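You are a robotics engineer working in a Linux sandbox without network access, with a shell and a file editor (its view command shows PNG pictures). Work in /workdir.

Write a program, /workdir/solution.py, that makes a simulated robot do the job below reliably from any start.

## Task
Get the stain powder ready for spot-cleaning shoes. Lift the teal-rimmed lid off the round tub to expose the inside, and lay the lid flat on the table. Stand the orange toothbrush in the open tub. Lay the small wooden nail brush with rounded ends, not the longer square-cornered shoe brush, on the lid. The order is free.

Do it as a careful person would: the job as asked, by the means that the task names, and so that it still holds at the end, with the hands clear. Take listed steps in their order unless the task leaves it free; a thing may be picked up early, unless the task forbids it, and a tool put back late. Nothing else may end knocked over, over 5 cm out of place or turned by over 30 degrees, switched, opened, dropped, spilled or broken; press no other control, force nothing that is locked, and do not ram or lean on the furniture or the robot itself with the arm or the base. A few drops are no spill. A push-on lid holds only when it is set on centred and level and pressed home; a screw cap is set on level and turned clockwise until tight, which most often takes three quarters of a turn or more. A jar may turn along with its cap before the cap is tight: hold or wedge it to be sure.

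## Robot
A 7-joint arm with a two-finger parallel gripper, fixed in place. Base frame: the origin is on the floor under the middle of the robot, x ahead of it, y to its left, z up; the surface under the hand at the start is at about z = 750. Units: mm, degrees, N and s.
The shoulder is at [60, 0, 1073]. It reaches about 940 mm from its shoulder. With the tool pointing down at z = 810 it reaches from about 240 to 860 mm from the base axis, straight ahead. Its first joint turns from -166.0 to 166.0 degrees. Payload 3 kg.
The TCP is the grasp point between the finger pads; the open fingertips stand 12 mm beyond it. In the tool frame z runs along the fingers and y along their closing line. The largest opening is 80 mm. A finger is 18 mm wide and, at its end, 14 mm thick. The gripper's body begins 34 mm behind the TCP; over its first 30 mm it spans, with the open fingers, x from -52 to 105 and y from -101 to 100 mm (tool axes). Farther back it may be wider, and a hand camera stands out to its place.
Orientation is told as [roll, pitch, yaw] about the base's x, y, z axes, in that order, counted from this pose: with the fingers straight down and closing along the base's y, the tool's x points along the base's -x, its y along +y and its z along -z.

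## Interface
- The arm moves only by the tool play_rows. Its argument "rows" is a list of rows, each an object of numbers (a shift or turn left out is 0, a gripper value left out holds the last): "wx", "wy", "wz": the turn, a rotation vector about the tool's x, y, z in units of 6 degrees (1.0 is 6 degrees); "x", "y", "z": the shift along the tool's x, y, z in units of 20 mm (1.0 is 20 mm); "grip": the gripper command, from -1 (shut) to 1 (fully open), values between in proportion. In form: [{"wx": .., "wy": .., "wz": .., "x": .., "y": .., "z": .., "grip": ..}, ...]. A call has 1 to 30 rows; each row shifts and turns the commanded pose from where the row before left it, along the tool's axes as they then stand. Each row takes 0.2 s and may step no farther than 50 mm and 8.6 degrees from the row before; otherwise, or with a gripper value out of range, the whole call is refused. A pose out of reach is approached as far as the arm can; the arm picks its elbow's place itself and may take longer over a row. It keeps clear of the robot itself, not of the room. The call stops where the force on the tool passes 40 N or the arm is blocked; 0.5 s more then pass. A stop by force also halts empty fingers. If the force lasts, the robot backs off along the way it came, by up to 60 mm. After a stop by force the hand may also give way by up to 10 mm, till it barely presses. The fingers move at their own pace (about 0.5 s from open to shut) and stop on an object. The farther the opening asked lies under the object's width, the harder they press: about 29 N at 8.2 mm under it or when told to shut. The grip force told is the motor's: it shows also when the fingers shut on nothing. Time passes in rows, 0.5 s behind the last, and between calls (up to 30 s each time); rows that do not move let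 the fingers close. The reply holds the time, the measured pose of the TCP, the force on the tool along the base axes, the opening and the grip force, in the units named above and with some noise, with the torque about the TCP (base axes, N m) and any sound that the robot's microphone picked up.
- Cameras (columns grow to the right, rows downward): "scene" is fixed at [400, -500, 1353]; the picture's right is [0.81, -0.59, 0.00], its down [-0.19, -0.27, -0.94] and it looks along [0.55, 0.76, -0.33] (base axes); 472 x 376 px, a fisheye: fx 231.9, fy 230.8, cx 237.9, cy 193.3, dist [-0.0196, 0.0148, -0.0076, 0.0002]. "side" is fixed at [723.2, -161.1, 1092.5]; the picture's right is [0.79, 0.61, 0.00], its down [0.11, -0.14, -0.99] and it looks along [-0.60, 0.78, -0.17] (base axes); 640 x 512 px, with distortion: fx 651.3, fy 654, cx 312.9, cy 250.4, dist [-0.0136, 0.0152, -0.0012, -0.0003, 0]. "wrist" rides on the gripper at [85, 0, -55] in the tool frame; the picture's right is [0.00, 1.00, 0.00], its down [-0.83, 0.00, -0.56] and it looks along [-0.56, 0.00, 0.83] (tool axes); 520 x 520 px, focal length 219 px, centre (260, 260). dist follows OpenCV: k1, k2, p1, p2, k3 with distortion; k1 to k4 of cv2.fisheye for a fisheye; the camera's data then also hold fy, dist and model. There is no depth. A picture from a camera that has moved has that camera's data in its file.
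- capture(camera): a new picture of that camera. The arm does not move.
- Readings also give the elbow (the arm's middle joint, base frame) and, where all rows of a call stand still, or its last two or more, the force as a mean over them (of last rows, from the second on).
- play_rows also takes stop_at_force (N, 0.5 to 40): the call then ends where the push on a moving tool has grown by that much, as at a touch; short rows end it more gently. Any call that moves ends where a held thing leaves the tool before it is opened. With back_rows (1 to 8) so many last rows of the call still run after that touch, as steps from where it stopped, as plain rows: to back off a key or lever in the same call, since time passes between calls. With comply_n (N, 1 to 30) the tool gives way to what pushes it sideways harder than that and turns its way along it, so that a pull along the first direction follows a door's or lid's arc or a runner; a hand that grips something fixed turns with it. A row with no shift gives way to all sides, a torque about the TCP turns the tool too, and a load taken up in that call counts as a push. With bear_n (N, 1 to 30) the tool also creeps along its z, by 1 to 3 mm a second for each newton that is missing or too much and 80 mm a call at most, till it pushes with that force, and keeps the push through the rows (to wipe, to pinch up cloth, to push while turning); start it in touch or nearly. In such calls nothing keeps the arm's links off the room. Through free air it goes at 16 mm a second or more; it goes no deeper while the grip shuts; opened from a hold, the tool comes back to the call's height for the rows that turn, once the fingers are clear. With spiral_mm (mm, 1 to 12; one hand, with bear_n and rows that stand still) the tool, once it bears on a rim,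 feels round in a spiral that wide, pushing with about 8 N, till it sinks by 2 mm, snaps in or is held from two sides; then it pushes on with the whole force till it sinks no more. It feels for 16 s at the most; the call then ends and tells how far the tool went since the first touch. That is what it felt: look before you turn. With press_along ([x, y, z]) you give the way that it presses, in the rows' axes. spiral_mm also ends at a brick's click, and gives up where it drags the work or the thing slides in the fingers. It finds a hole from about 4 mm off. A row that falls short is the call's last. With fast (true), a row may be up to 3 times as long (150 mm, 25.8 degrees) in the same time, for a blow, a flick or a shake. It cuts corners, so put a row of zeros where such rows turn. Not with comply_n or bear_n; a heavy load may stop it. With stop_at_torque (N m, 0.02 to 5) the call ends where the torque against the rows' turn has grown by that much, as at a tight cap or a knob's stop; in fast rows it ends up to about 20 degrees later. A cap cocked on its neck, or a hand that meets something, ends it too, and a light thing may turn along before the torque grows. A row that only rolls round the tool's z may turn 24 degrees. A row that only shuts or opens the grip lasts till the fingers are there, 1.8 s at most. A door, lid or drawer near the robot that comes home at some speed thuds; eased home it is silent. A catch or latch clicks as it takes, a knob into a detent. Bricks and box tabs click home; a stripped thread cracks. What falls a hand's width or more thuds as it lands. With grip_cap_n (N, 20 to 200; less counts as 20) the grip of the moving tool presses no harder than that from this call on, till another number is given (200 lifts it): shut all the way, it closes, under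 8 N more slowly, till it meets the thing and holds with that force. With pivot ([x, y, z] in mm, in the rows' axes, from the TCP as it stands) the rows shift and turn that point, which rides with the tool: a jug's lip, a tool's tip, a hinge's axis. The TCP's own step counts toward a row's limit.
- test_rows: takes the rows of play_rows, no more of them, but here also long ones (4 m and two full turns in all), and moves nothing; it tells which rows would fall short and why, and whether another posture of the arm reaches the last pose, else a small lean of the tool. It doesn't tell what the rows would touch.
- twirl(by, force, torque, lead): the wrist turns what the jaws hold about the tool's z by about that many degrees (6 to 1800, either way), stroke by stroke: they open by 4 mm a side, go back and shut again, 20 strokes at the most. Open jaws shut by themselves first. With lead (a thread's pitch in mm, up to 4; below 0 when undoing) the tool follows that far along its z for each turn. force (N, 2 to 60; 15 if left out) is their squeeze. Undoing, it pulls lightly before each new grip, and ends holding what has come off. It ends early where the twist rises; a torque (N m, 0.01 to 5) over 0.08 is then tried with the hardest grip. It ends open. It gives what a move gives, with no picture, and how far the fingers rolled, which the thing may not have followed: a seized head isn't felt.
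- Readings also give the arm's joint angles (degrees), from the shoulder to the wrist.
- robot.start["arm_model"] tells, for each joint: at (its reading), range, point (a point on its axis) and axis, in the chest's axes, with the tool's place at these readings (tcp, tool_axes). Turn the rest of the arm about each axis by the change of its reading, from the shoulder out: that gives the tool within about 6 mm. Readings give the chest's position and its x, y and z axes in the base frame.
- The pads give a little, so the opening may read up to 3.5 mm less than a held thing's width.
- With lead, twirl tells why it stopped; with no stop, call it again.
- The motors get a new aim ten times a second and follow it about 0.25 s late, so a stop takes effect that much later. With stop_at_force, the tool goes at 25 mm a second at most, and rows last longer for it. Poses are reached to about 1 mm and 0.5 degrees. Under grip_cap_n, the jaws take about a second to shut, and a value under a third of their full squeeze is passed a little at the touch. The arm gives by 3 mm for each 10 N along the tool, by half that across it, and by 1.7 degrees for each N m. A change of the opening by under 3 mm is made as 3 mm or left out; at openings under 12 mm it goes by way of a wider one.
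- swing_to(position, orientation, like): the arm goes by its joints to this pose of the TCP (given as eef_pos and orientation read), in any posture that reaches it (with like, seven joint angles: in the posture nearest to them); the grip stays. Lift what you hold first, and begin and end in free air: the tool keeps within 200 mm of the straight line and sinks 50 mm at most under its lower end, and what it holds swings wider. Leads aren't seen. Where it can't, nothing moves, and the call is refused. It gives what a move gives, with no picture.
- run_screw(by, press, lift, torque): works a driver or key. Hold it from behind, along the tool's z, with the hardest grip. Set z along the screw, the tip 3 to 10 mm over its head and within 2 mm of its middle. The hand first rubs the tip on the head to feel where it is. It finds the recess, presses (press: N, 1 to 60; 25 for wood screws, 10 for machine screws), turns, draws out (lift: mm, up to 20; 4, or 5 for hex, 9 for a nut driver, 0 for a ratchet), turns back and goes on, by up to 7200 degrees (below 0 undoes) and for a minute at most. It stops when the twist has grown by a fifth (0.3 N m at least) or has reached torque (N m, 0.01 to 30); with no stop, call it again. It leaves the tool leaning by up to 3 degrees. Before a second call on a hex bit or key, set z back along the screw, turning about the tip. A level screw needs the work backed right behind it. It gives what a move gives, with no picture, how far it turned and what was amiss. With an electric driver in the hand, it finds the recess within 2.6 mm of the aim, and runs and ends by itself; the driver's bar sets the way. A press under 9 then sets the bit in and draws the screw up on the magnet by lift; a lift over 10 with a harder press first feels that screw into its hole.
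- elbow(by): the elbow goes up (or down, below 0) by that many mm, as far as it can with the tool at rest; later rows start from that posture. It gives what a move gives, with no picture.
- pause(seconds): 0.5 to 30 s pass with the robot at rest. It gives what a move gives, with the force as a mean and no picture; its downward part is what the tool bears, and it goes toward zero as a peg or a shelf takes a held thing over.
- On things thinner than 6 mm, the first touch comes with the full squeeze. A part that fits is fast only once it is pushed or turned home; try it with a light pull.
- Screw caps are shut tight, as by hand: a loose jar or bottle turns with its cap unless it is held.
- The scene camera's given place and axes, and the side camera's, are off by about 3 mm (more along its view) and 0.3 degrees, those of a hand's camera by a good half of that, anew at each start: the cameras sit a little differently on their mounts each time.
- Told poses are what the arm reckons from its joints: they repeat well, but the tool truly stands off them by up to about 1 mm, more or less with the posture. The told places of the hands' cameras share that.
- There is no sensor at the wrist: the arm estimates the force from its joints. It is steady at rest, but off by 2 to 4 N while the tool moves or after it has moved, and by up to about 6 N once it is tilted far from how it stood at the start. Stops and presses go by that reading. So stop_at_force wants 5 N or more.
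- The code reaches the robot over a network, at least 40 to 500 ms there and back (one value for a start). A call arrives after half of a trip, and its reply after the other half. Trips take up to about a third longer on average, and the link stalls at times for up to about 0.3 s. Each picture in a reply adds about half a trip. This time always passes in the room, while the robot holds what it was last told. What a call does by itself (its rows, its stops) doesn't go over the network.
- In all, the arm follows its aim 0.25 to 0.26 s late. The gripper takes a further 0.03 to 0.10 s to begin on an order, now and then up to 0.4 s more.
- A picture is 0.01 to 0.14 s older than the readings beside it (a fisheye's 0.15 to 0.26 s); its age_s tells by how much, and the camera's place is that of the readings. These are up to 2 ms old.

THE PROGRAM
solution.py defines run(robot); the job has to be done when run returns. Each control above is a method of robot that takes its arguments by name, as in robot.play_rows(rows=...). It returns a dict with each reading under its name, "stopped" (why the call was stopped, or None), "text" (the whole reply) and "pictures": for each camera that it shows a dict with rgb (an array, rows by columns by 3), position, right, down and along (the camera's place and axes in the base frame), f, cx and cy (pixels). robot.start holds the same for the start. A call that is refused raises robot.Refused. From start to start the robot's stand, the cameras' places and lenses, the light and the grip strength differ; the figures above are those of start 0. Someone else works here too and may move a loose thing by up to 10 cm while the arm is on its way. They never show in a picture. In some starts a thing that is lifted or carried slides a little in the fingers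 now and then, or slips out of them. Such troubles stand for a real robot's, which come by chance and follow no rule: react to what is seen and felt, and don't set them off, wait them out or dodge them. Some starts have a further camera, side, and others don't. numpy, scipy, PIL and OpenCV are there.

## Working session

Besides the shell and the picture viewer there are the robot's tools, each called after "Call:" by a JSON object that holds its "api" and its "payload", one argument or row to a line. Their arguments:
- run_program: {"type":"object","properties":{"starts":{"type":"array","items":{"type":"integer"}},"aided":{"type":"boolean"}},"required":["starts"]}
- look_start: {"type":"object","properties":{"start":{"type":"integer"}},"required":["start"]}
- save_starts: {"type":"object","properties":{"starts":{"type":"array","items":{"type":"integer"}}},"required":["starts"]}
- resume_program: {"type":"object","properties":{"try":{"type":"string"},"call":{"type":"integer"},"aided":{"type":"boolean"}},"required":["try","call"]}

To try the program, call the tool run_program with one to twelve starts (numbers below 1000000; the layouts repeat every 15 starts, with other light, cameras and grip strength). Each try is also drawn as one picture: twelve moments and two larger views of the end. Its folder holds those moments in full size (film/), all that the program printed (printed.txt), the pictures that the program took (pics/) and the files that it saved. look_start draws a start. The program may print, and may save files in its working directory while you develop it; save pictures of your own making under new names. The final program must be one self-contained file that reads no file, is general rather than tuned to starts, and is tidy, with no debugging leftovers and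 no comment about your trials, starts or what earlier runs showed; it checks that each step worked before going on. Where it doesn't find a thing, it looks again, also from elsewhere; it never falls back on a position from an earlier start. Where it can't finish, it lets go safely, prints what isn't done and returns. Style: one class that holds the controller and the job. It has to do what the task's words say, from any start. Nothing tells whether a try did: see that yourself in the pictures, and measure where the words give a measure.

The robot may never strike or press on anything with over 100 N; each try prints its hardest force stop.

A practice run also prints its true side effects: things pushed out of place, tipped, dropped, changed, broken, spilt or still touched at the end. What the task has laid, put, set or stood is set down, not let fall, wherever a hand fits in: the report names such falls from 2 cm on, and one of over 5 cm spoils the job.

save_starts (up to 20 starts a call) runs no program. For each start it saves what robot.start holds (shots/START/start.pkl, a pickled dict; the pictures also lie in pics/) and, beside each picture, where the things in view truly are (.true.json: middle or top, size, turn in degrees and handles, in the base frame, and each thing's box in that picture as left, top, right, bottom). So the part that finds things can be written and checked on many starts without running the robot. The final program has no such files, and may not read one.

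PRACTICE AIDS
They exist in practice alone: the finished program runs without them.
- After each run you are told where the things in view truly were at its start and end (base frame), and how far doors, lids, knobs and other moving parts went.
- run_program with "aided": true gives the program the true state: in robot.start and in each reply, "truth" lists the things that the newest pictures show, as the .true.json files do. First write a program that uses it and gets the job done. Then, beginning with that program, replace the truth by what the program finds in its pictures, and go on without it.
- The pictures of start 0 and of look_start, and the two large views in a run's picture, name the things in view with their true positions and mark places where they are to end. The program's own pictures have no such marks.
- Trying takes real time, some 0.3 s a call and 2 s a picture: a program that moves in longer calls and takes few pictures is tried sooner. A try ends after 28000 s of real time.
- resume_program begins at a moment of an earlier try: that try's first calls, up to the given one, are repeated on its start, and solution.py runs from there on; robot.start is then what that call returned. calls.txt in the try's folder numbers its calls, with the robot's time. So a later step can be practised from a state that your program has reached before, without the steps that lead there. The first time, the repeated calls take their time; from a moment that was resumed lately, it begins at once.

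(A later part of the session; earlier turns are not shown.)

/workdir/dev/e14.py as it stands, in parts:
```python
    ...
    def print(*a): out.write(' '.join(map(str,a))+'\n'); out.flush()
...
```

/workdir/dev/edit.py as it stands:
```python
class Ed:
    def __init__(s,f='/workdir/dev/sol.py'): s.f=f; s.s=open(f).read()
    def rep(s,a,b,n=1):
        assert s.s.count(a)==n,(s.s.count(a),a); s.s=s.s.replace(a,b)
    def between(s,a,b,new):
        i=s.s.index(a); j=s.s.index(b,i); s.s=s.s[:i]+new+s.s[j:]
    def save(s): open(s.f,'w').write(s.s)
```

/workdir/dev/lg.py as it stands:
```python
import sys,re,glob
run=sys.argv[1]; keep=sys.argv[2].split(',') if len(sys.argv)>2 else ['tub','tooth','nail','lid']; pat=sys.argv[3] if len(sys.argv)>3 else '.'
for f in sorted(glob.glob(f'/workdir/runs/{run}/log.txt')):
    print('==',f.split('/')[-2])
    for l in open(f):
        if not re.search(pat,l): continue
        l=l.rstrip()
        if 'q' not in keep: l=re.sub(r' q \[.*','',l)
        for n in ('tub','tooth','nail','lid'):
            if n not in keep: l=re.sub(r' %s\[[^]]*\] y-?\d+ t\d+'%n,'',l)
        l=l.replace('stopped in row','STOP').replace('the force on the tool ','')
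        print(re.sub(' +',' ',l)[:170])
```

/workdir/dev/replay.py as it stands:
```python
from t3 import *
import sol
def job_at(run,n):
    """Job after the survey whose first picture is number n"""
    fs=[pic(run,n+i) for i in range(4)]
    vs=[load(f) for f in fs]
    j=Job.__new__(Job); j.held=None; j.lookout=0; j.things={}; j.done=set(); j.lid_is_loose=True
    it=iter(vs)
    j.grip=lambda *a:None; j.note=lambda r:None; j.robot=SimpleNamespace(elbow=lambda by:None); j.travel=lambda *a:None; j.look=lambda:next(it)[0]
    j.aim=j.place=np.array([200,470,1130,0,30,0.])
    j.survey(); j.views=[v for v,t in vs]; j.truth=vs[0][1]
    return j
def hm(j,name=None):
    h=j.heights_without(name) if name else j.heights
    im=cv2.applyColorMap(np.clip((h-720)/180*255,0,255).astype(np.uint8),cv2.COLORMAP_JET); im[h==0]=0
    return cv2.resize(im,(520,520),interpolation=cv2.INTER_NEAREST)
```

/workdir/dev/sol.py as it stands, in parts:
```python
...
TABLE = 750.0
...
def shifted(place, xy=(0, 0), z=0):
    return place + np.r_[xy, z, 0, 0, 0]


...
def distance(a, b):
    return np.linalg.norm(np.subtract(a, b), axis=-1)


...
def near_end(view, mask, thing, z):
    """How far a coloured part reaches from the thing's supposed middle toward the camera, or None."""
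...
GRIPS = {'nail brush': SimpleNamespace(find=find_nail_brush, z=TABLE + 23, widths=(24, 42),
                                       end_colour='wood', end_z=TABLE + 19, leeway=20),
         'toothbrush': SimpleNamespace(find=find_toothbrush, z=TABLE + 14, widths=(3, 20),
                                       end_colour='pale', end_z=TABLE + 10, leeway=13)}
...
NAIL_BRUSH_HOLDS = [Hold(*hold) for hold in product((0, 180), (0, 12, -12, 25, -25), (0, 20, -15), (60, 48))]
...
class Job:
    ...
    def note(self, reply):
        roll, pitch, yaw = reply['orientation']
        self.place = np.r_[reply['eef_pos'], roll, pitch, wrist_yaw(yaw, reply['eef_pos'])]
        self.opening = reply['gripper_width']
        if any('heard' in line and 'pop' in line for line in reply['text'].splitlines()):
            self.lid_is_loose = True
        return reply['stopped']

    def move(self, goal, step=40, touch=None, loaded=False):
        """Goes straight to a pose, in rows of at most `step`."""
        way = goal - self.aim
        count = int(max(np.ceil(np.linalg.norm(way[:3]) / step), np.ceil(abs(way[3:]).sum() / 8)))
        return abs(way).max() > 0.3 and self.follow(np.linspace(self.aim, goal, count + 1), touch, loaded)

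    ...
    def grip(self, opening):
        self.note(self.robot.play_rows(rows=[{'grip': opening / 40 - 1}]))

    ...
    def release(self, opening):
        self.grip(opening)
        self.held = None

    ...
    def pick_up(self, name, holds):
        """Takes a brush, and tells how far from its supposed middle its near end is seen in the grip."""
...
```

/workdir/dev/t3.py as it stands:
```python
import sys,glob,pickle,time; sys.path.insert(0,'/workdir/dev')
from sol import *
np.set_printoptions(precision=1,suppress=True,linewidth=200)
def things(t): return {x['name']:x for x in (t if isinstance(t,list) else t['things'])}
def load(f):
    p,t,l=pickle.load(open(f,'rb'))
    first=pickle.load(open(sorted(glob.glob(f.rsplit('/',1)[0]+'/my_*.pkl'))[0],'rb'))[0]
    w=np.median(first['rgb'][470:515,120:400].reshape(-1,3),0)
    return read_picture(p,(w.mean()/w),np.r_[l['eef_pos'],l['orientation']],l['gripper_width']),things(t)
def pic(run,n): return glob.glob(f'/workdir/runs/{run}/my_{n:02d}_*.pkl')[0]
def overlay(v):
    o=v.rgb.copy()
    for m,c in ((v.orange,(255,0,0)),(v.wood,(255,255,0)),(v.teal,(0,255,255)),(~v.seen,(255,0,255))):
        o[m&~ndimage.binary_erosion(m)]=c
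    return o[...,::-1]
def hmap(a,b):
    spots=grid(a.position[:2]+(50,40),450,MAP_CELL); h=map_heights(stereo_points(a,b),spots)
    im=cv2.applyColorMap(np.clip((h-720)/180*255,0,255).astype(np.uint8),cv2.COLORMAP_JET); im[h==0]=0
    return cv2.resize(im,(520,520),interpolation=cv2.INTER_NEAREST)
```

Call:
{"api": "resume_program", "payload": {
  "try": "037_start8",
  "call": 188,
  "aided": true
}}

```text
start 8: the program ran to its end; ended at 442 s after 123 calls; force stops 0; side effects: scrubber handle was changed; picture: runs/039_start8/film.png
truly, at the start (base frame, mm): stain powder tub middle [130.0, 570.0, 813.0], turned 0.0 degrees; toothbrush middle [330.0, 450.0, 758.0], turned 0.0 degrees; nail brush middle [310.0, 580.0, 767.0], turned 0.0 degrees; lid middle [130.0, 570.0, 874.0], turned 0.0 degrees; front box flap middle [-235.0, 630.0, 954.0], turned to 0.1 degrees (shut -245.0, open 0.0); tan sandal middle [-123.0, 809.0, 971.0], turned 71.0 degrees; red trainer middle [-238.0, 854.0, 943.0], turned 76.0 degrees; navy deck shoe middle [-345.0, 772.0, 879.0], turned -85.0 degrees; right box flap middle [-46.0, 844.0, 955.0], turned to 0.1 degrees (shut -255.0, open 0.0); cardboard box middle [-237.0, 836.0, 894.0], turned 0.0 degrees; black trainer middle [-278.0, 877.0, 1009.0], turned 78.0 degrees
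truly, at the end (base frame, mm): stain powder tub middle [119.0, 575.0, 813.0], turned -1.0 degrees; toothbrush middle [90.0, 589.0, 847.0], turned -26.0 degrees; nail brush middle [36.0, 454.0, 776.0], turned -80.0 degrees; lid middle [40.0, 447.0, 755.0], turned -2.0 degrees; shoe rack middle [331.0, 896.0, 1148.0], turned 0.0 degrees; scrubber handle middle [437.0, 660.0, 792.0], turned to 5.7 degrees (shut 0.0, open 80.0); black trainer middle [253.0, 924.0, 1282.0], turned 0.0 degrees; black boot middle [463.0, 895.0, 1296.0], turned 93.0 degrees; cream charging lead middle [502.0, 795.0, 850.0]; white scrubber middle [463.0, 733.0, 778.0], turned 70.0 degrees
truly, parts that move: front box flap turns from -245 (shut) to 0 (open) degrees: 0.1 at the start, 0.1 to 0.1 on the way, 0.1 at the end; right box flap turns from -255 (shut) to 0 (open) degrees: 0.1 at the start, 0.1 to 0.1 on the way, 0.1 at the end; scrubber handle turns from 0 (shut) to 80 (open) degrees: 5.7 at the start, 5.7 to 5.7 on the way, 5.7 at the end
Trouble: the hand has no room at the nail brush
Trouble: stopped in row 4: the held thing left the tool; the commanded
Trouble: stopped in row 1: the held thing left the tool; the commanded
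Trouble: stopped in row 7: the held thing left the tool; the commanded
Done: the lid lies on the table.
Done: the nail brush lies on the lid.
Done: the toothbrush stands in the tub.
```

```bash
cd /workdir && python dev/lg.py '039_start8' nail '.' | grep -v survey | cut -c1-150
```

```text
== 039_start8
1 swing_to_w:413 262.1 [330,450,1110,0,34,0] w 80.0 nail[355,696,767] y-56 t180 
PRINT Trouble: the hand has no room at the nail brush
12 recover:429 273.2 [221,470,1162,0,30,0] w 80.0 nail[355,696,767] y-56 t180 
23 hover_over:672 283.4 [276,531,1131,0,30,0] w 59.9 nail[355,696,767] y-56 t180 
24 hover_over:674 288.1 [350,683,1012,0,0,125] w 59.9 nail[355,696,767] y-56 t180 
25 hover_over:674 290.3 [350,680,840,0,0,125] w 59.9 nail[355,696,767] y-56 t180 
26 hover_over:677 PIC my_08_hover_over nail[355,696,767] y-56 t180
27 hover_over:672 291.6 [350,680,840,0,0,125] w 47.8 nail[355,696,767] y-56 t180 
28 hover_over:674 292.5 [363,678,841,0,0,123] w 47.8 nail[355,696,767] y-56 t180 
29 hover_over:677 PIC my_09_hover_over nail[355,696,767] y-56 t180
30 hover_over:674 293.6 [365,678,841,0,0,123] w 47.8 nail[355,696,767] y-56 t180 
31 pick_up:689 297.7 [364,678,773,0,0,123] w 47.8 nail[355,696,767] y-56 t180 
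32 pick_up:693 299.2 [364,678,773,0,0,124] w 35.0 nail[354,695,767] y-57 t180 
33 pick_up:698 PIC my_10_pick_up nail[354,695,767] y-57 t180
34 lift:719 300.9 [364,678,811,0,0,124] w 0.0 nail[349,690,767] y-58 t180 HELD[-19,6,44] STOP 4: the held thing left the tool; the commande 
PRINT Trouble: STOP 4: the held thing left the tool; the commanded pose is now the measured one
35 recover:429 302.6 [365,678,846,0,0,124] w 0.0 nail[349,690,767] y-58 t180 
47 hover_over:672 317.1 [277,531,1130,0,30,0] w 60.1 nail[349,690,767] y-58 t180 
48 hover_over:674 321.7 [344,674,1010,0,0,125] w 60.1 nail[349,690,767] y-58 t180 
49 hover_over:674 323.8 [344,675,842,0,0,125] w 60.1 nail[349,690,767] y-58 t180 
50 hover_over:677 PIC my_15_hover_over nail[349,690,767] y-58 t180
51 hover_over:674 324.9 [357,674,842,0,0,122] w 60.1 nail[349,690,767] y-58 t180 
52 hover_over:677 PIC my_16_hover_over nail[349,690,767] y-58 t180
53 pick_up:689 329.5 [357,673,773,0,0,122] w 60.1 nail[349,690,767] y-58 t180 
54 pick_up:693 331.1 [357,673,773,0,0,122] w 35.0 nail[347,690,767] y-59 t180 
55 pick_up:698 PIC my_17_pick_up nail[347,690,767] y-59 t180
56 lift:719 332.9 [357,672,814,0,0,122] w 36.1 nail[352,667,777] y-77 t173 HELD[2,7,37] 
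57 carry:748 335.5 [356,670,813,0,0,122] w 0.0 nail[352,664,767] y-70 t180 HELD[3,7,46] STOP 1: the held thing left the tool; the commande 
PRINT Trouble: STOP 1: the held thing left the tool; the commanded pose is now the measured one
58 recover:429 337.2 [356,670,848,0,0,122] w 0.0 nail[352,664,767] y-70 t180 
70 hover_over:672 352.2 [276,530,1129,0,30,0] w 60.1 nail[352,664,767] y-70 t180 
71 hover_over:674 356.5 [340,661,1010,0,0,112] w 60.1 nail[352,664,767] y-70 t180 
72 hover_over:674 358.5 [340,661,842,0,0,112] w 60.1 nail[352,664,767] y-70 t180 
73 hover_over:677 PIC my_22_hover_over nail[352,664,767] y-70 t180
74 hover_over:674 359.7 [352,656,842,0,0,110] w 60.1 nail[352,664,767] y-70 t180 
75 hover_over:677 PIC my_23_hover_over nail[352,664,767] y-70 t180
76 hover_over:674 360.8 [354,656,841,0,0,110] w 60.1 nail[352,664,767] y-70 t180 
77 pick_up:689 364.9 [353,656,773,0,0,110] w 60.1 nail[352,664,767] y-70 t180 
78 pick_up:693 366.4 [353,656,773,0,0,110] w 35.0 nail[352,664,767] y-70 t180 
79 pick_up:698 PIC my_24_pick_up nail[352,664,767] y-70 t180
80 lift:719 368.4 [354,656,812,0,0,110] w 35.0 nail[352,663,807] y-70 t180 HELD[-7,-1,5] 
81 carry:748 372.3 [323,596,814,0,0,111] w 0.0 nail[331,620,767] y-65 t180 HELD[-19,-16,47] STOP 7: the held thing left the tool; the commande 
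PRINT Trouble: STOP 7: the held thing left the tool; the commanded pose is now the measured one
82 recover:429 373.9 [322,596,848,0,0,111] w 0.0 nail[331,620,767] y-65 t180 
94 hover_over:672 388.7 [277,530,1130,0,30,0] w 60.1 nail[331,620,767] y-65 t180 
95 hover_over:674 392.6 [322,618,1009,0,20,116] w 60.1 nail[331,620,767] y-65 t180 
96 hover_over:674 394.6 [321,618,843,0,20,116] w 60.1 nail[331,620,767] y-65 t180 
97 hover_over:677 PIC my_29_hover_over nail[331,620,767] y-65 t180
98 hover_over:674 395.8 [331,614,843,0,20,116] w 60.1 nail[331,620,767] y-65 t180 
99 hover_over:677 PIC my_30_hover_over nail[331,620,767] y-65 t180
100 hover_over:674 396.9 [331,615,843,0,20,116] w 60.1 nail[331,620,767] y-65 t180 
101 pick_up:689 401.0 [331,615,774,0,20,116] w 60.1 nail[331,620,767] y-65 t180 
102 pick_up:693 402.6 [331,615,774,0,20,116] w 35.0 nail[330,619,767] y-65 t180 
103 pick_up:698 PIC my_31_pick_up nail[330,619,767] y-65 t180
104 lift:719 404.4 [331,615,814,0,20,116] w 35.0 nail[330,619,807] y-65 t180 HELD[-7,-1,5] 
105 carry:747 413.0 [331,614,864,0,20,116] w 35.0 nail[330,619,857] y-65 t180 HELD[-7,-1,5] 
106 carry:748 419.7 [168,400,865,0,20,82] w 35.0 nail[169,405,857] y-99 t180 HELD[-8,0,5] 
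107 carry:748 422.6 [36,449,865,0,20,100] w 34.8 nail[36,454,856] y-80 t176 HELD[-8,0,6] 
108 carry:749 423.8 [36,449,815,0,20,100] w 34.8 nail[36,454,806] y-80 t176 HELD[-8,-1,7] 
109 lay_nail_b:767 PIC my_32_lay_nail_brush nail[36,454,806] y-80 t176
110 set_down:753 427.5 [37,449,788,0,20,100] w 34.8 nail[36,454,779] y-80 t177 HELD[-8,0,7] STOP 14: changed by as much 
111 set_down:755 428.6 [37,449,788,0,20,100] w 59.9 nail[36,454,776] y-80 t180 HELD[-9,0,10] 
112 set_down:756 430.0 [36,449,848,0,20,100] w 59.9 nail[36,454,776] y-80 t180 
PRINT Done: the lid lies on the table.
PRINT Done: the nail brush lies on the lid.
PRINT Done: the toothbrush stands in the tub.
```

```bash
cd /workdir/dev && cat > e.py <<'EOF'
from edit import Ed
e=Ed()
e.rep("end_colour='wood', end_z=TABLE + 19","end_mask=with_bristles, end_z=TABLE + 19")
e.rep("end_colour='pale', end_z","end_mask=lambda view: view.pale, end_z")
e.rep("getattr(view, grip.end_colour)","grip.end_mask(view)")
e.rep("TRIES = 10","TRIES = 12")
e.save()
EOF
python e.py; cat > b.py <<'EOF'
from replay import *
import re
for log in sorted(glob.glob('/workdir/runs/03[679]*/log.txt')):
    L=open(log).read().split('\n')
    for i,l in enumerate(L):
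        m=re.search(r'pick_up:(65[58]|698) PIC (\S+)',l)
        if m:
            f=log.replace('log.txt',m.group(2)+'.pkl'); v,t=load(f); _,_,r=pickle.load(open(f,'rb'))
            if r['gripper_width']<25: continue
            name='nail brush'; g=GRIPS[name]
            th=SimpleNamespace(at=np.array(t[name]['centre'][:2]),heading=t[name]['yaw'])
            print(round(r['orientation'][1]),t[name]['tilt'],near_end(v,v.wood,th,g.end_z),near_end(v,g.end_mask(v),th,g.end_z),end=' | ')
EOF
python b.py; cat > /tmp/tw.py <<'EOF'


def tweak(job, spy):
    orig = job.lay_nail_brush
    state = {'n': 0}
    def lay():
        if state['n']: return orig()
        state['n'] = 1
        job.pick_up('nail brush', NAIL_BRUSH_HOLDS[:1])
        p = job.aim.copy()
        job.move(shifted(p, z=50))
        job.move(np.r_[p[0] - 10, p[1] - 50, TABLE + 84, 55, 0, p[5]])
        job.release(80)
        job.move(shifted(job.aim, z=60))
    job.lay_nail_brush = lay
EOF
cd ..; cat dev/sol.py dev/harness.py /tmp/tw.py > solution.py; grep -n 'capture' runs/037_start10/calls.txt | sed -n 5,8p; grep -n 'capture' runs/037_start1/calls.txt | sed -n 5,8p
```

```text
0 0 47.0 47.0 | -15 0 50.0 50.0 | 0 0 47.0 47.0 | 0 0 52.0 52.0 | 0 0 46.0 46.0 | 0 0 48.0 48.0 | 0 0 47.0 47.0 | 0 0 47.0 47.0 | 0 0 48.0 48.0 | 0 0 47.0 47.0 | 0 0 51.0 51.0 | 0 0 51.0 51.0 | 0 0 48.0 48.0 | -15 0 47.0 48.0 | 0 0 47.0 47.0 | 0 0 52.0 52.0 | -15 0 57.0 57.0 | -15 0 59.0 59.0 | 0 0 52.0 52.0 | 0 0 45.0 45.0 | 0 180 60.0 60.0 | 0 180 61.0 61.0 | 0 180 58.0 58.0 | 20 180 50.0 50.0 | 12:12 10.4 s capture
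46:46 64.2 s capture
48:48 65.3 s capture
50:50 66.4 s capture
12:12 13.8 s capture
47:47 78.6 s capture
49:49 80.5 s capture
51:51 82.4 s capture
```

Call:
{"api": "resume_program", "payload": {
  "try": "037_start10",
  "call": 46,
  "aided": true
}}

```text
start 10: the program ran to its end; ended at 217 s after 124 calls; force stops 0; side effects: none; picture: runs/040_start10/film.png
truly, at the start (base frame, mm): stain powder tub middle [130.0, 570.0, 813.0], turned 0.0 degrees; toothbrush middle [330.0, 450.0, 758.0], turned 0.0 degrees; nail brush middle [310.0, 580.0, 767.0], turned 0.0 degrees; lid middle [130.0, 570.0, 874.0], turned 0.0 degrees; front box flap middle [-235.0, 630.0, 954.0], turned to 0.1 degrees (shut -245.0, open 0.0); tan sandal middle [-123.0, 809.0, 971.0], turned 71.0 degrees; right box flap middle [-46.0, 844.0, 955.0], turned to 0.1 degrees (shut -255.0, open 0.0)
truly, at the end (base frame, mm): stain powder tub middle [124.0, 572.0, 813.0], turned 0.0 degrees; toothbrush middle [94.0, 587.0, 848.0], turned -27.0 degrees; nail brush middle [45.0, 446.0, 777.0], turned 10.0 degrees; lid middle [43.0, 445.0, 755.0], turned -1.0 degrees; scrubber handle middle [421.0, 661.0, 803.0], turned to 14.9 degrees (shut 0.0, open 80.0)
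truly, parts that move: front box flap turns from -245 (shut) to 0 (open) degrees: 0.1 at the start, 0.1 to 0.1 on the way, 0.1 at the end; right box flap turns from -255 (shut) to 0 (open) degrees: 0.1 at the start, 0.1 to 0.1 on the way, 0.1 at the end; scrubber handle turns from 0 (shut) to 80 (open) degrees: 14.9 at the start, 14.9 to 14.9 on the way, 14.9 at the end
Trouble: the nail brush is no longer where it was
Done: the lid lies on the table.
Done: the nail brush lies on the lid.
Done: the toothbrush stands in the tub.
```

```bash
cd /workdir && python dev/lg.py '040_start10' nail '.' | grep -v survey | grep -v 'stand_\|watch' | cut -c1-150 | sed -n 8,60p
```

```text
17 hover_over:677 PIC my_05_hover_over nail[310,580,767] y0 t0
18 hover_over:674 80.6 [310,578,841,0,0,0] w 59.6 nail[310,580,767] y0 t0 
19 pick_up:689 84.6 [310,578,772,0,0,0] w 59.6 nail[310,580,767] y0 t0 
20 pick_up:693 86.0 [310,578,773,0,0,0] w 35.4 nail[310,578,767] y0 t0 
21 pick_up:698 PIC my_06_pick_up nail[310,578,767] y0 t0
22 lift:719 87.7 [310,578,812,0,0,0] w 35.4 nail[310,578,807] y0 t0 HELD[1,0,5] 
23 lay:900 88.7 [310,577,863,0,0,0] w 35.4 nail[310,577,857] y0 t0 HELD[0,0,6] 
24 lay:901 91.9 [300,528,834,55,0,0] w 35.4 nail[300,533,831] y0 t55 HELD[0,0,6] 
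25 lay:902 93.1 [300,528,834,55,0,0] w 79.6 nail[297,526,768] y0 t89 HELD[3,-55,36] 
26 lay:903 94.0 [299,527,894,55,0,0] w 79.6 nail[297,525,768] y0 t90 
38 hover_over:672 105.1 [206,470,1129,0,30,0] w 39.6 nail[297,525,768] y0 t90 
39 hover_over:674 106.7 [263,451,1010,0,0,-2] w 39.6 nail[297,525,768] y0 t90 
40 hover_over:674 108.8 [264,450,831,0,0,-2] w 39.6 nail[297,525,768] y0 t90 
41 hover_over:677 PIC my_11_hover_over nail[297,525,768] y0 t90
42 hover_over:674 109.8 [266,449,832,0,0,0] w 39.6 nail[297,525,768] y0 t90 
43 hover_over:677 PIC my_12_hover_over nail[297,525,768] y0 t90
44 hover_over:674 110.7 [266,449,832,0,0,0] w 39.6 nail[297,525,768] y0 t90 
45 pick_up:689 114.7 [266,449,764,0,0,0] w 39.6 nail[297,525,768] y0 t90 
46 pick_up:693 115.6 [266,449,764,0,0,0] w 13.3 nail[297,525,768] y0 t90 
47 pick_up:698 PIC my_13_pick_up nail[297,525,768] y0 t90
48 lift:719 117.3 [266,449,804,0,0,0] w 13.3 HELD[-64,1,6] nail[297,525,768] y0 t90 
71 hover_over:672 150.1 [206,470,1130,0,30,0] w 60.0 nail[297,525,768] y0 t90 
72 hover_over:674 156.1 [294,517,1010,0,0,-179] w 60.0 nail[297,525,768] y0 t90 
73 hover_over:674 158.0 [294,518,841,0,0,-180] w 60.0 nail[297,525,768] y0 t90 
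74 hover_over:677 PIC my_19_hover_over nail[297,525,768] y0 t90
75 hover_over:674 159.0 [300,520,841,0,0,180] w 60.0 nail[297,525,768] y0 t90 
76 hover_over:677 PIC my_20_hover_over nail[297,525,768] y0 t90
77 hover_over:674 159.9 [293,524,841,0,0,-180] w 60.0 nail[297,525,768] y0 t90 
78 hover_over:677 PIC my_21_hover_over nail[297,525,768] y0 t90
79 hover_over:674 160.8 [299,520,841,0,0,180] w 60.0 nail[297,525,768] y0 t90 
80 hover_over:677 PIC my_22_hover_over nail[297,525,768] y0 t90
81 hover_over:674 161.8 [295,523,841,0,0,-180] w 60.0 nail[297,525,768] y0 t90 
82 hover_over:677 PIC my_23_hover_over nail[297,525,768] y0 t90
83 hover_over:674 162.7 [299,520,841,0,0,180] w 60.0 nail[297,525,768] y0 t90 
84 hover_over:677 PIC my_24_hover_over nail[297,525,768] y0 t90
PRINT Trouble: the nail brush is no longer where it was
85 recover:429 164.4 [298,520,877,0,0,180] w 60.0 nail[297,525,768] y0 t90 
97 hover_over:672 179.2 [206,470,1130,0,30,0] w 60.0 nail[297,525,768] y0 t90 
98 hover_over:674 181.1 [294,519,1010,0,0,1] w 60.0 nail[297,525,768] y0 t90 
99 hover_over:674 183.1 [294,519,841,0,0,1] w 60.0 nail[297,525,768] y0 t90 
100 hover_over:677 PIC my_29_hover_over nail[297,525,768] y0 t90
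101 hover_over:674 184.1 [297,521,841,0,0,-3] w 60.0 nail[297,525,768] y0 t90 
102 hover_over:677 PIC my_30_hover_over nail[297,525,768] y0 t90
103 hover_over:674 185.0 [297,521,841,0,0,-4] w 60.0 nail[297,525,768] y0 t90 
104 pick_up:689 189.0 [296,521,773,0,0,-4] w 60.0 nail[297,525,768] y0 t90 
105 pick_up:693 190.4 [296,521,773,0,0,-4] w 33.6 nail[297,521,768] y-3 t90 
106 pick_up:698 PIC my_31_pick_up nail[297,521,768] y-3 t90
107 lift:719 192.1 [296,521,813,0,0,-4] w 33.6 nail[297,521,807] y-3 t90 HELD[-1,0,6] 
108 carry:748 199.2 [82,425,812,0,0,28] w 33.6 nail[83,426,807] y29 t90 HELD[-1,0,6] 
109 carry:748 200.5 [45,445,813,0,0,10] w 33.6 nail[46,445,808] y10 t90 HELD[-1,0,5] 
110 lay_nail_b:767 PIC my_32_lay_nail_brush nail[45,445,808] y10 t90
111 set_down:753 204.1 [44,446,783,0,0,10] w 33.6 nail[45,446,777] y10 t90 HELD[-1,0,6] STOP 15: changed by as much 
112 set_down:755 205.3 [44,446,783,0,0,10] w 59.6 nail[45,446,777] y10 t90 HELD[-2,0,6] 
```

```bash
cd /workdir/dev && cat > e.py <<'EOF'
from edit import Ed
e=Ed()
e.rep("if steady and way < 6:","if steady and way < 10:")
e.rep("steady = looks > 0 and distance(seen.at, thing.at) < 3 and abs(turned) < 3","steady = looks > 0 and max(distance(seen.at, thing.at), abs(turned)) < 1 + 2 * looks")
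e.save()
EOF
python e.py; cd ..; cat dev/sol.py dev/harness.py > solution.py
```

```text
(no output)
```

Call:
{"api": "run_program", "payload": {
  "starts": [6,8,16,17,18,19,20,21,22,23,24,25],
  "aided": true
}}

```text
start 6: the program ran to its end; ended at 234 s after 159 calls; force stops 0; side effects: none; picture: runs/041_start6/film.png
truly, at the start (base frame, mm): stain powder tub middle [180.0, 570.0, 813.0], turned 0.0 degrees; toothbrush middle [380.0, 450.0, 758.0], turned 0.0 degrees; nail brush middle [360.0, 580.0, 767.0], turned 0.0 degrees; lid middle [180.0, 570.0, 874.0], turned 0.0 degrees
truly, at the end (base frame, mm): stain powder tub middle [175.0, 572.0, 813.0], turned 0.0 degrees; toothbrush middle [147.0, 591.0, 848.0], turned -30.0 degrees; nail brush middle [68.0, 446.0, 776.0], turned 6.0 degrees; lid middle [70.0, 446.0, 755.0], turned -2.0 degrees
truly, parts that move: scrubber handle turns from 0 (shut) to 80 (open) degrees: 14.9 at the start, 14.9 to 14.9 on the way, 14.9 at the end; right box flap turns from -255 (shut) to 0 (open) degrees: 0.1 at the start, 0.1 to 0.1 on the way, 0.1 at the end; front box flap turns from -245 (shut) to 0 (open) degrees: 0.1 at the start, 0.1 to 0.1 on the way, 0.1 at the end
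Trouble: the nail brush is no longer where it was
Done: the lid lies on the table.
Done: the nail brush lies on the lid.
Done: the toothbrush stands in the tub.

start 8: the program ran to its end; ended at 213 s after 141 calls; force stops 0; side effects: none; picture: runs/041_start8/film.png
truly, at the start (base frame, mm): stain powder tub middle [130.0, 570.0, 813.0], turned 0.0 degrees; toothbrush middle [330.0, 450.0, 758.0], turned 0.0 degrees; nail brush middle [310.0, 580.0, 767.0], turned 0.0 degrees; lid middle [130.0, 570.0, 874.0], turned 0.0 degrees; front box flap middle [-235.0, 630.0, 954.0], turned to 0.1 degrees (shut -245.0, open 0.0); tan sandal middle [-123.0, 809.0, 971.0], turned 71.0 degrees; red trainer middle [-238.0, 854.0, 943.0], turned 76.0 degrees; navy deck shoe middle [-345.0, 772.0, 879.0], turned -85.0 degrees; right box flap middle [-46.0, 844.0, 955.0], turned to 0.1 degrees (shut -255.0, open 0.0); cardboard box middle [-237.0, 836.0, 894.0], turned 0.0 degrees; black trainer middle [-278.0, 877.0, 1009.0], turned 78.0 degrees
truly, at the end (base frame, mm): stain powder tub middle [116.0, 574.0, 813.0], turned -3.0 degrees; toothbrush middle [86.0, 590.0, 848.0], turned -20.0 degrees; nail brush middle [51.0, 436.0, 776.0], turned 9.0 degrees; lid middle [51.0, 433.0, 755.0], turned 0.0 degrees; scrubber handle middle [421.0, 661.0, 803.0], turned to 14.9 degrees (shut 0.0, open 80.0)
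truly, parts that move: front box flap turns from -245 (shut) to 0 (open) degrees: 0.1 at the start, 0.1 to 0.1 on the way, 0.1 at the end; right box flap turns from -255 (shut) to 0 (open) degrees: 0.1 at the start, 0.1 to 0.1 on the way, 0.1 at the end; scrubber handle turns from 0 (shut) to 80 (open) degrees: 14.9 at the start, 14.9 to 14.9 on the way, 14.9 at the end
Trouble: the nail brush is no longer where it was
Done: the lid lies on the table.
Done: the nail brush lies on the lid.
Done: the toothbrush stands in the tub.

start 16: the program ran to its end; ended at 256 s after 164 calls; force stops 0; side effects: none; picture: runs/041_start16/film.png
truly, at the start (base frame, mm): stain powder tub middle [180.0, 520.0, 813.0], turned 0.0 degrees; toothbrush middle [380.0, 400.0, 758.0], turned 0.0 degrees; nail brush middle [360.0, 530.0, 767.0], turned 0.0 degrees; lid middle [180.0, 520.0, 874.0], turned 0.0 degrees
truly, at the end (base frame, mm): stain powder tub middle [177.0, 521.0, 813.0], turned -1.0 degrees; toothbrush middle [147.0, 540.0, 849.0], turned -33.0 degrees; nail brush middle [103.0, 384.0, 776.0], turned 0.0 degrees; lid middle [102.0, 387.0, 755.0], turned -2.0 degrees; right box flap middle [4.0, 794.0, 955.0], turned to 0.1 degrees (shut -255.0, open 0.0); shoe rack middle [381.0, 846.0, 1148.0], turned 0.0 degrees; black trainer middle [303.0, 874.0, 1282.0], turned 0.0 degrees; scrubber handle middle [471.0, 611.0, 803.0], turned to 14.9 degrees (shut 0.0, open 80.0); front box flap middle [-185.0, 580.0, 954.0], turned to 0.1 degrees (shut -245.0, open 0.0); tan sandal middle [-73.0, 759.0, 971.0], turned 71.0 degrees
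truly, parts that move: scrubber handle turns from 0 (shut) to 80 (open) degrees: 14.9 at the start, 14.9 to 14.9 on the way, 14.9 at the end; right box flap turns from -255 (shut) to 0 (open) degrees: 0.1 at the start, 0.1 to 0.1 on the way, 0.1 at the end; front box flap turns from -245 (shut) to 0 (open) degrees: 0.1 at the start, 0.1 to 0.1 on the way, 0.1 at the end
Trouble: stopped in row 5: the held thing left the tool; the commanded
Done: the lid lies on the table.
Done: the nail brush lies on the lid.
Done: the toothbrush stands in the tub.

start 17: the program ran to its end; ended at 218 s after 161 calls; force stops 0; side effects: none; picture: runs/041_start17/film.png
truly, at the start (base frame, mm): stain powder tub middle [130.0, 570.0, 813.0], turned 0.0 degrees; toothbrush middle [330.0, 450.0, 758.0], turned 0.0 degrees; nail brush middle [310.0, 580.0, 767.0], turned 0.0 degrees; lid middle [130.0, 570.0, 874.0], turned 0.0 degrees
truly, at the end (base frame, mm): stain powder tub middle [122.0, 573.0, 813.0], turned 0.0 degrees; toothbrush middle [92.0, 589.0, 848.0], turned -28.0 degrees; nail brush middle [56.0, 434.0, 776.0], turned 38.0 degrees; lid middle [53.0, 430.0, 755.0], turned 0.0 degrees; scrubber handle middle [421.0, 661.0, 803.0], turned to 14.9 degrees (shut 0.0, open 80.0)
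truly, parts that move: scrubber handle turns from 0 (shut) to 80 (open) degrees: 14.9 at the start, 14.9 to 14.9 on the way, 14.9 at the end; right box flap turns from -255 (shut) to 0 (open) degrees: 0.1 at the start, 0.1 to 0.1 on the way, 0.1 at the end; front box flap turns from -245 (shut) to 0 (open) degrees: 0.1 at the start, 0.1 to 0.1 on the way, 0.1 at the end
Trouble: the fingers missed the nail brush
Trouble: stopped in row 4: the held thing left the tool; the commanded
Done: the lid lies on the table.
Done: the nail brush lies on the lid.
Done: the toothbrush stands in the tub.

start 18: the program ran to its end; ended at 196 s after 114 calls; force stops 0; side effects: none; picture: runs/041_start18/film.png
truly, at the start (base frame, mm): stain powder tub middle [180.0, 570.0, 813.0], turned 0.0 degrees; toothbrush middle [380.0, 450.0, 758.0], turned 0.0 degrees; nail brush middle [360.0, 580.0, 767.0], turned 0.0 degrees; lid middle [180.0, 570.0, 874.0], turned 0.0 degrees; front box flap middle [-185.0, 630.0, 954.0], turned to 0.1 degrees (shut -245.0, open 0.0); tan sandal middle [-73.0, 809.0, 971.0], turned 71.0 degrees; right box flap middle [4.0, 844.0, 955.0], turned to 0.1 degrees (shut -255.0, open 0.0); navy deck shoe middle [-113.0, 780.0, 870.0], turned 87.0 degrees; red trainer middle [-188.0, 854.0, 943.0], turned 76.0 degrees
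truly, at the end (base frame, mm): stain powder tub middle [174.0, 572.0, 813.0], turned 0.0 degrees; toothbrush middle [145.0, 588.0, 848.0], turned -33.0 degrees; nail brush middle [98.0, 429.0, 776.0], turned 2.0 degrees; lid middle [99.0, 431.0, 755.0], turned 1.0 degrees
truly, parts that move: front box flap turns from -245 (shut) to 0 (open) degrees: 0.1 at the start, 0.1 to 0.1 on the way, 0.1 at the end; right box flap turns from -255 (shut) to 0 (open) degrees: 0.1 at the start, 0.1 to 0.1 on the way, 0.1 at the end; scrubber handle turns from 0 (shut) to 80 (open) degrees: 14.9 at the start, 14.9 to 14.9 on the way, 14.9 at the end
Done: the lid lies on the table.
Done: the nail brush lies on the lid.
Done: the toothbrush stands in the tub.

start 19: the program ran to its end; ended at 174 s after 114 calls; force stops 0; side effects: none; picture: runs/041_start19/film.png
truly, at the start (base frame, mm): stain powder tub middle [180.0, 520.0, 813.0], turned 0.0 degrees; toothbrush middle [380.0, 400.0, 758.0], turned 0.0 degrees; nail brush middle [360.0, 530.0, 767.0], turned 0.0 degrees; lid middle [180.0, 520.0, 874.0], turned 0.0 degrees
truly, at the end (base frame, mm): stain powder tub middle [172.0, 524.0, 813.0], turned -2.0 degrees; toothbrush middle [144.0, 544.0, 849.0], turned -33.0 degrees; nail brush middle [57.0, 404.0, 776.0], turned 7.0 degrees; lid middle [56.0, 402.0, 755.0], turned -4.0 degrees; right box flap middle [4.0, 794.0, 955.0], turned to 0.1 degrees (shut -255.0, open 0.0); shoe rack middle [381.0, 846.0, 1148.0], turned 0.0 degrees; black trainer middle [303.0, 874.0, 1282.0], turned 0.0 degrees; scrubber handle middle [471.0, 611.0, 803.0], turned to 14.9 degrees (shut 0.0, open 80.0); front box flap middle [-185.0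, 580.0, 954.0], turned to 0.1 degrees (shut -245.0, open 0.0); tan sandal middle [-73.0, 759.0, 971.0], turned 71.0 degrees
truly, parts that move: scrubber handle turns from 0 (shut) to 80 (open) degrees: 14.9 at the start, 14.9 to 14.9 on the way, 14.9 at the end; right box flap turns from -255 (shut) to 0 (open) degrees: 0.1 at the start, 0.1 to 0.1 on the way, 0.1 at the end; front box flap turns from -245 (shut) to 0 (open) degrees: 0.1 at the start, 0.1 to 0.1 on the way, 0.1 at the end
Done: the lid lies on the table.
Done: the nail brush lies on the lid.
Done: the toothbrush stands in the tub.

start 20: the program ran to its end; ended at 164 s after 115 calls; force stops 0; side effects: none; picture: runs/041_start20/film.png
truly, at the start (base frame, mm): stain powder tub middle [130.0, 570.0, 813.0], turned 0.0 degrees; toothbrush middle [330.0, 450.0, 758.0], turned 0.0 degrees; nail brush middle [310.0, 580.0, 767.0], turned 0.0 degrees; lid middle [130.0, 570.0, 874.0], turned 0.0 degrees; scrubber handle middle [421.0, 661.0, 803.0], turned to 14.9 degrees (shut 0.0, open 80.0); shoe rack middle [331.0, 896.0, 1148.0], turned 0.0 degrees
truly, at the end (base frame, mm): stain powder tub middle [122.0, 573.0, 813.0], turned -1.0 degrees; toothbrush middle [92.0, 590.0, 848.0], turned -26.0 degrees; nail brush middle [56.0, 436.0, 776.0], turned 8.0 degrees; lid middle [55.0, 433.0, 755.0], turned -5.0 degrees; scrubber handle middle [421.0, 661.0, 803.0], turned to 14.9 degrees (shut 0.0, open 80.0)
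truly, parts that move: scrubber handle turns from 0 (shut) to 80 (open) degrees: 14.9 at the start, 14.9 to 14.9 on the way, 14.9 at the end; right box flap turns from -255 (shut) to 0 (open) degrees: 0.1 at the start, 0.1 to 0.1 on the way, 0.1 at the end; front box flap turns from -245 (shut) to 0 (open) degrees: 0.1 at the start, 0.1 to 0.1 on the way, 0.1 at the end
Done: the lid lies on the table.
Done: the nail brush lies on the lid.
Done: the toothbrush stands in the tub.

start 21: the program ran to its end; ended at 184 s after 115 calls; force stops 0; side effects: none; picture: runs/041_start21/film.png
truly, at the start (base frame, mm): stain powder tub middle [180.0, 570.0, 813.0], turned 0.0 degrees; toothbrush middle [380.0, 450.0, 758.0], turned 0.0 degrees; nail brush middle [360.0, 580.0, 767.0], turned 0.0 degrees; lid middle [180.0, 570.0, 874.0], turned 0.0 degrees; front box flap middle [-185.0, 630.0, 954.0], turned to 0.1 degrees (shut -245.0, open 0.0)
truly, at the end (base frame, mm): stain powder tub middle [174.0, 572.0, 813.0], turned 0.0 degrees; toothbrush middle [143.0, 586.0, 848.0], turned -31.0 degrees; nail brush middle [101.0, 427.0, 776.0], turned 2.0 degrees; lid middle [101.0, 431.0, 755.0], turned 0.0 degrees
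truly, parts that move: front box flap turns from -245 (shut) to 0 (open) degrees: 0.1 at the start, 0.1 to 0.1 on the way, 0.1 at the end; scrubber handle turns from 0 (shut) to 80 (open) degrees: 14.9 at the start, 14.9 to 14.9 on the way, 14.9 at the end; right box flap turns from -255 (shut) to 0 (open) degrees: 0.1 at the start, 0.1 to 0.1 on the way, 0.1 at the end
Done: the lid lies on the table.
Done: the nail brush lies on the lid.
Done: the toothbrush stands in the tub.

start 22: the program ran to its end; ended at 155 s after 114 calls; force stops 0; side effects: none; picture: runs/041_start22/film.png
truly, at the start (base frame, mm): stain powder tub middle [180.0, 520.0, 813.0], turned 0.0 degrees; toothbrush middle [380.0, 400.0, 758.0], turned 0.0 degrees; nail brush middle [360.0, 530.0, 767.0], turned 0.0 degrees; lid middle [180.0, 520.0, 874.0], turned 0.0 degrees
truly, at the end (base frame, mm): stain powder tub middle [173.0, 524.0, 813.0], turned -2.0 degrees; toothbrush middle [144.0, 542.0, 848.0], turned -35.0 degrees; nail brush middle [57.0, 403.0, 776.0], turned 7.0 degrees; lid middle [56.0, 400.0, 755.0], turned -2.0 degrees; right box flap middle [4.0, 794.0, 955.0], turned to 0.1 degrees (shut -255.0, open 0.0); shoe rack middle [381.0, 846.0, 1148.0], turned 0.0 degrees; black trainer middle [303.0, 874.0, 1282.0], turned 0.0 degrees; scrubber handle middle [471.0, 611.0, 803.0], turned to 14.9 degrees (shut 0.0, open 80.0); front box flap middle [-185.0, 580.0, 954.0], turned to 0.1 degrees (shut -245.0, open 0.0); tan sandal middle [-73.0, 759.0, 971.0], turned 71.0 degrees
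truly, parts that move: scrubber handle turns from 0 (shut) to 80 (open) degrees: 14.9 at the start, 14.9 to 14.9 on the way, 14.9 at the end; right box flap turns from -255 (shut) to 0 (open) degrees: 0.1 at the start, 0.1 to 0.1 on the way, 0.1 at the end; front box flap turns from -245 (shut) to 0 (open) degrees: 0.1 at the start, 0.1 to 0.1 on the way, 0.1 at the end
Done: the lid lies on the table.
Done: the nail brush lies on the lid.
Done: the toothbrush stands in the tub.

start 23: the program ran to its end; ended at 204 s after 136 calls; force stops 0; side effects: none; picture: runs/041_start23/film.png
truly, at the start (base frame, mm): stain powder tub middle [130.0, 570.0, 813.0], turned 0.0 degrees; toothbrush middle [330.0, 450.0, 758.0], turned 0.0 degrees; nail brush middle [310.0, 580.0, 767.0], turned 0.0 degrees; lid middle [130.0, 570.0, 874.0], turned 0.0 degrees
truly, at the end (base frame, mm): stain powder tub middle [126.0, 572.0, 813.0], turned 1.0 degrees; toothbrush middle [96.0, 587.0, 848.0], turned -27.0 degrees; nail brush middle [59.0, 433.0, 776.0], turned 7.0 degrees; lid middle [57.0, 432.0, 755.0], turned -1.0 degrees; scrubber handle middle [421.0, 661.0, 803.0], turned to 14.9 degrees (shut 0.0, open 80.0)
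truly, parts that move: scrubber handle turns from 0 (shut) to 80 (open) degrees: 14.9 at the start, 14.9 to 14.9 on the way, 14.9 at the end; right box flap turns from -255 (shut) to 0 (open) degrees: 0.1 at the start, 0.1 to 0.1 on the way, 0.1 at the end; front box flap turns from -245 (shut) to 0 (open) degrees: 0.1 at the start, 0.1 to 0.1 on the way, 0.1 at the end
Trouble: the fingers missed the toothbrush
Done: the lid lies on the table.
Done: the nail brush lies on the lid.
Done: the toothbrush stands in the tub.

start 24: the program ran to its end; ended at 206 s after 144 calls; force stops 0; side effects: none; picture: runs/041_start24/film.png
truly, at the start (base frame, mm): stain powder tub middle [130.0, 570.0, 813.0], turned 0.0 degrees; toothbrush middle [330.0, 450.0, 758.0], turned 0.0 degrees; nail brush middle [310.0, 580.0, 767.0], turned 0.0 degrees; lid middle [130.0, 570.0, 874.0], turned 0.0 degrees; front box flap middle [-235.0, 630.0, 954.0], turned to 0.1 degrees (shut -245.0, open 0.0); tan sandal middle [-123.0, 809.0, 971.0], turned 71.0 degrees; right box flap middle [-46.0, 844.0, 955.0], turned to 0.1 degrees (shut -255.0, open 0.0); red trainer middle [-238.0, 854.0, 943.0], turned 76.0 degrees; charging lead plug middle [-31.0, 745.0, 753.0], turned -105.0 degrees
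truly, at the end (base frame, mm): stain powder tub middle [114.0, 576.0, 813.0], turned -1.0 degrees; toothbrush middle [84.0, 589.0, 848.0], turned -27.0 degrees; nail brush middle [51.0, 431.0, 776.0], turned 9.0 degrees; lid middle [53.0, 432.0, 755.0], turned 0.0 degrees; scrubber handle middle [421.0, 661.0, 803.0], turned to 14.9 degrees (shut 0.0, open 80.0)
truly, parts that move: front box flap turns from -245 (shut) to 0 (open) degrees: 0.1 at the start, 0.1 to 0.1 on the way, 0.1 at the end; right box flap turns from -255 (shut) to 0 (open) degrees: 0.1 at the start, 0.1 to 0.1 on the way, 0.1 at the end; scrubber handle turns from 0 (shut) to 80 (open) degrees: 14.9 at the start, 14.9 to 14.9 on the way, 14.9 at the end
Trouble: the fingers missed the lid's edge
Done: the lid lies on the table.
Done: the nail brush lies on the lid.
Done: the toothbrush stands in the tub.

start 25: the program ran to its end; ended at 284 s after 169 calls; force stops 0; side effects: none; picture: runs/041_start25/film.png
truly, at the start (base frame, mm): stain powder tub middle [130.0, 570.0, 813.0], turned 0.0 degrees; toothbrush middle [330.0, 450.0, 758.0], turned 0.0 degrees; nail brush middle [310.0, 580.0, 767.0], turned 0.0 degrees; lid middle [130.0, 570.0, 874.0], turned 0.0 degrees
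truly, at the end (base frame, mm): stain powder tub middle [93.0, 585.0, 813.0], turned 2.0 degrees; toothbrush middle [63.0, 596.0, 847.0], turned -25.0 degrees; nail brush middle [52.0, 428.0, 776.0], turned 8.0 degrees; lid middle [52.0, 429.0, 755.0], turned 9.0 degrees; scrubber handle middle [421.0, 661.0, 803.0], turned to 14.9 degrees (shut 0.0, open 80.0)
truly, parts that move: scrubber handle turns from 0 (shut) to 80 (open) degrees: 14.9 at the start, 14.9 to 14.9 on the way, 14.9 at the end; right box flap turns from -255 (shut) to 0 (open) degrees: 0.1 at the start, 0.1 to 0.1 on the way, 0.1 at the end; front box flap turns from -245 (shut) to 0 (open) degrees: 0.1 at the start, 0.1 to 0.1 on the way, 0.1 at the end
Trouble: stopped in row 1: the held thing left the tool; the commanded
Trouble: the fingers missed the lid's edge
Done: the lid lies on the table.
Done: the nail brush lies on the lid.
Done: the toothbrush stands in the tub.
```

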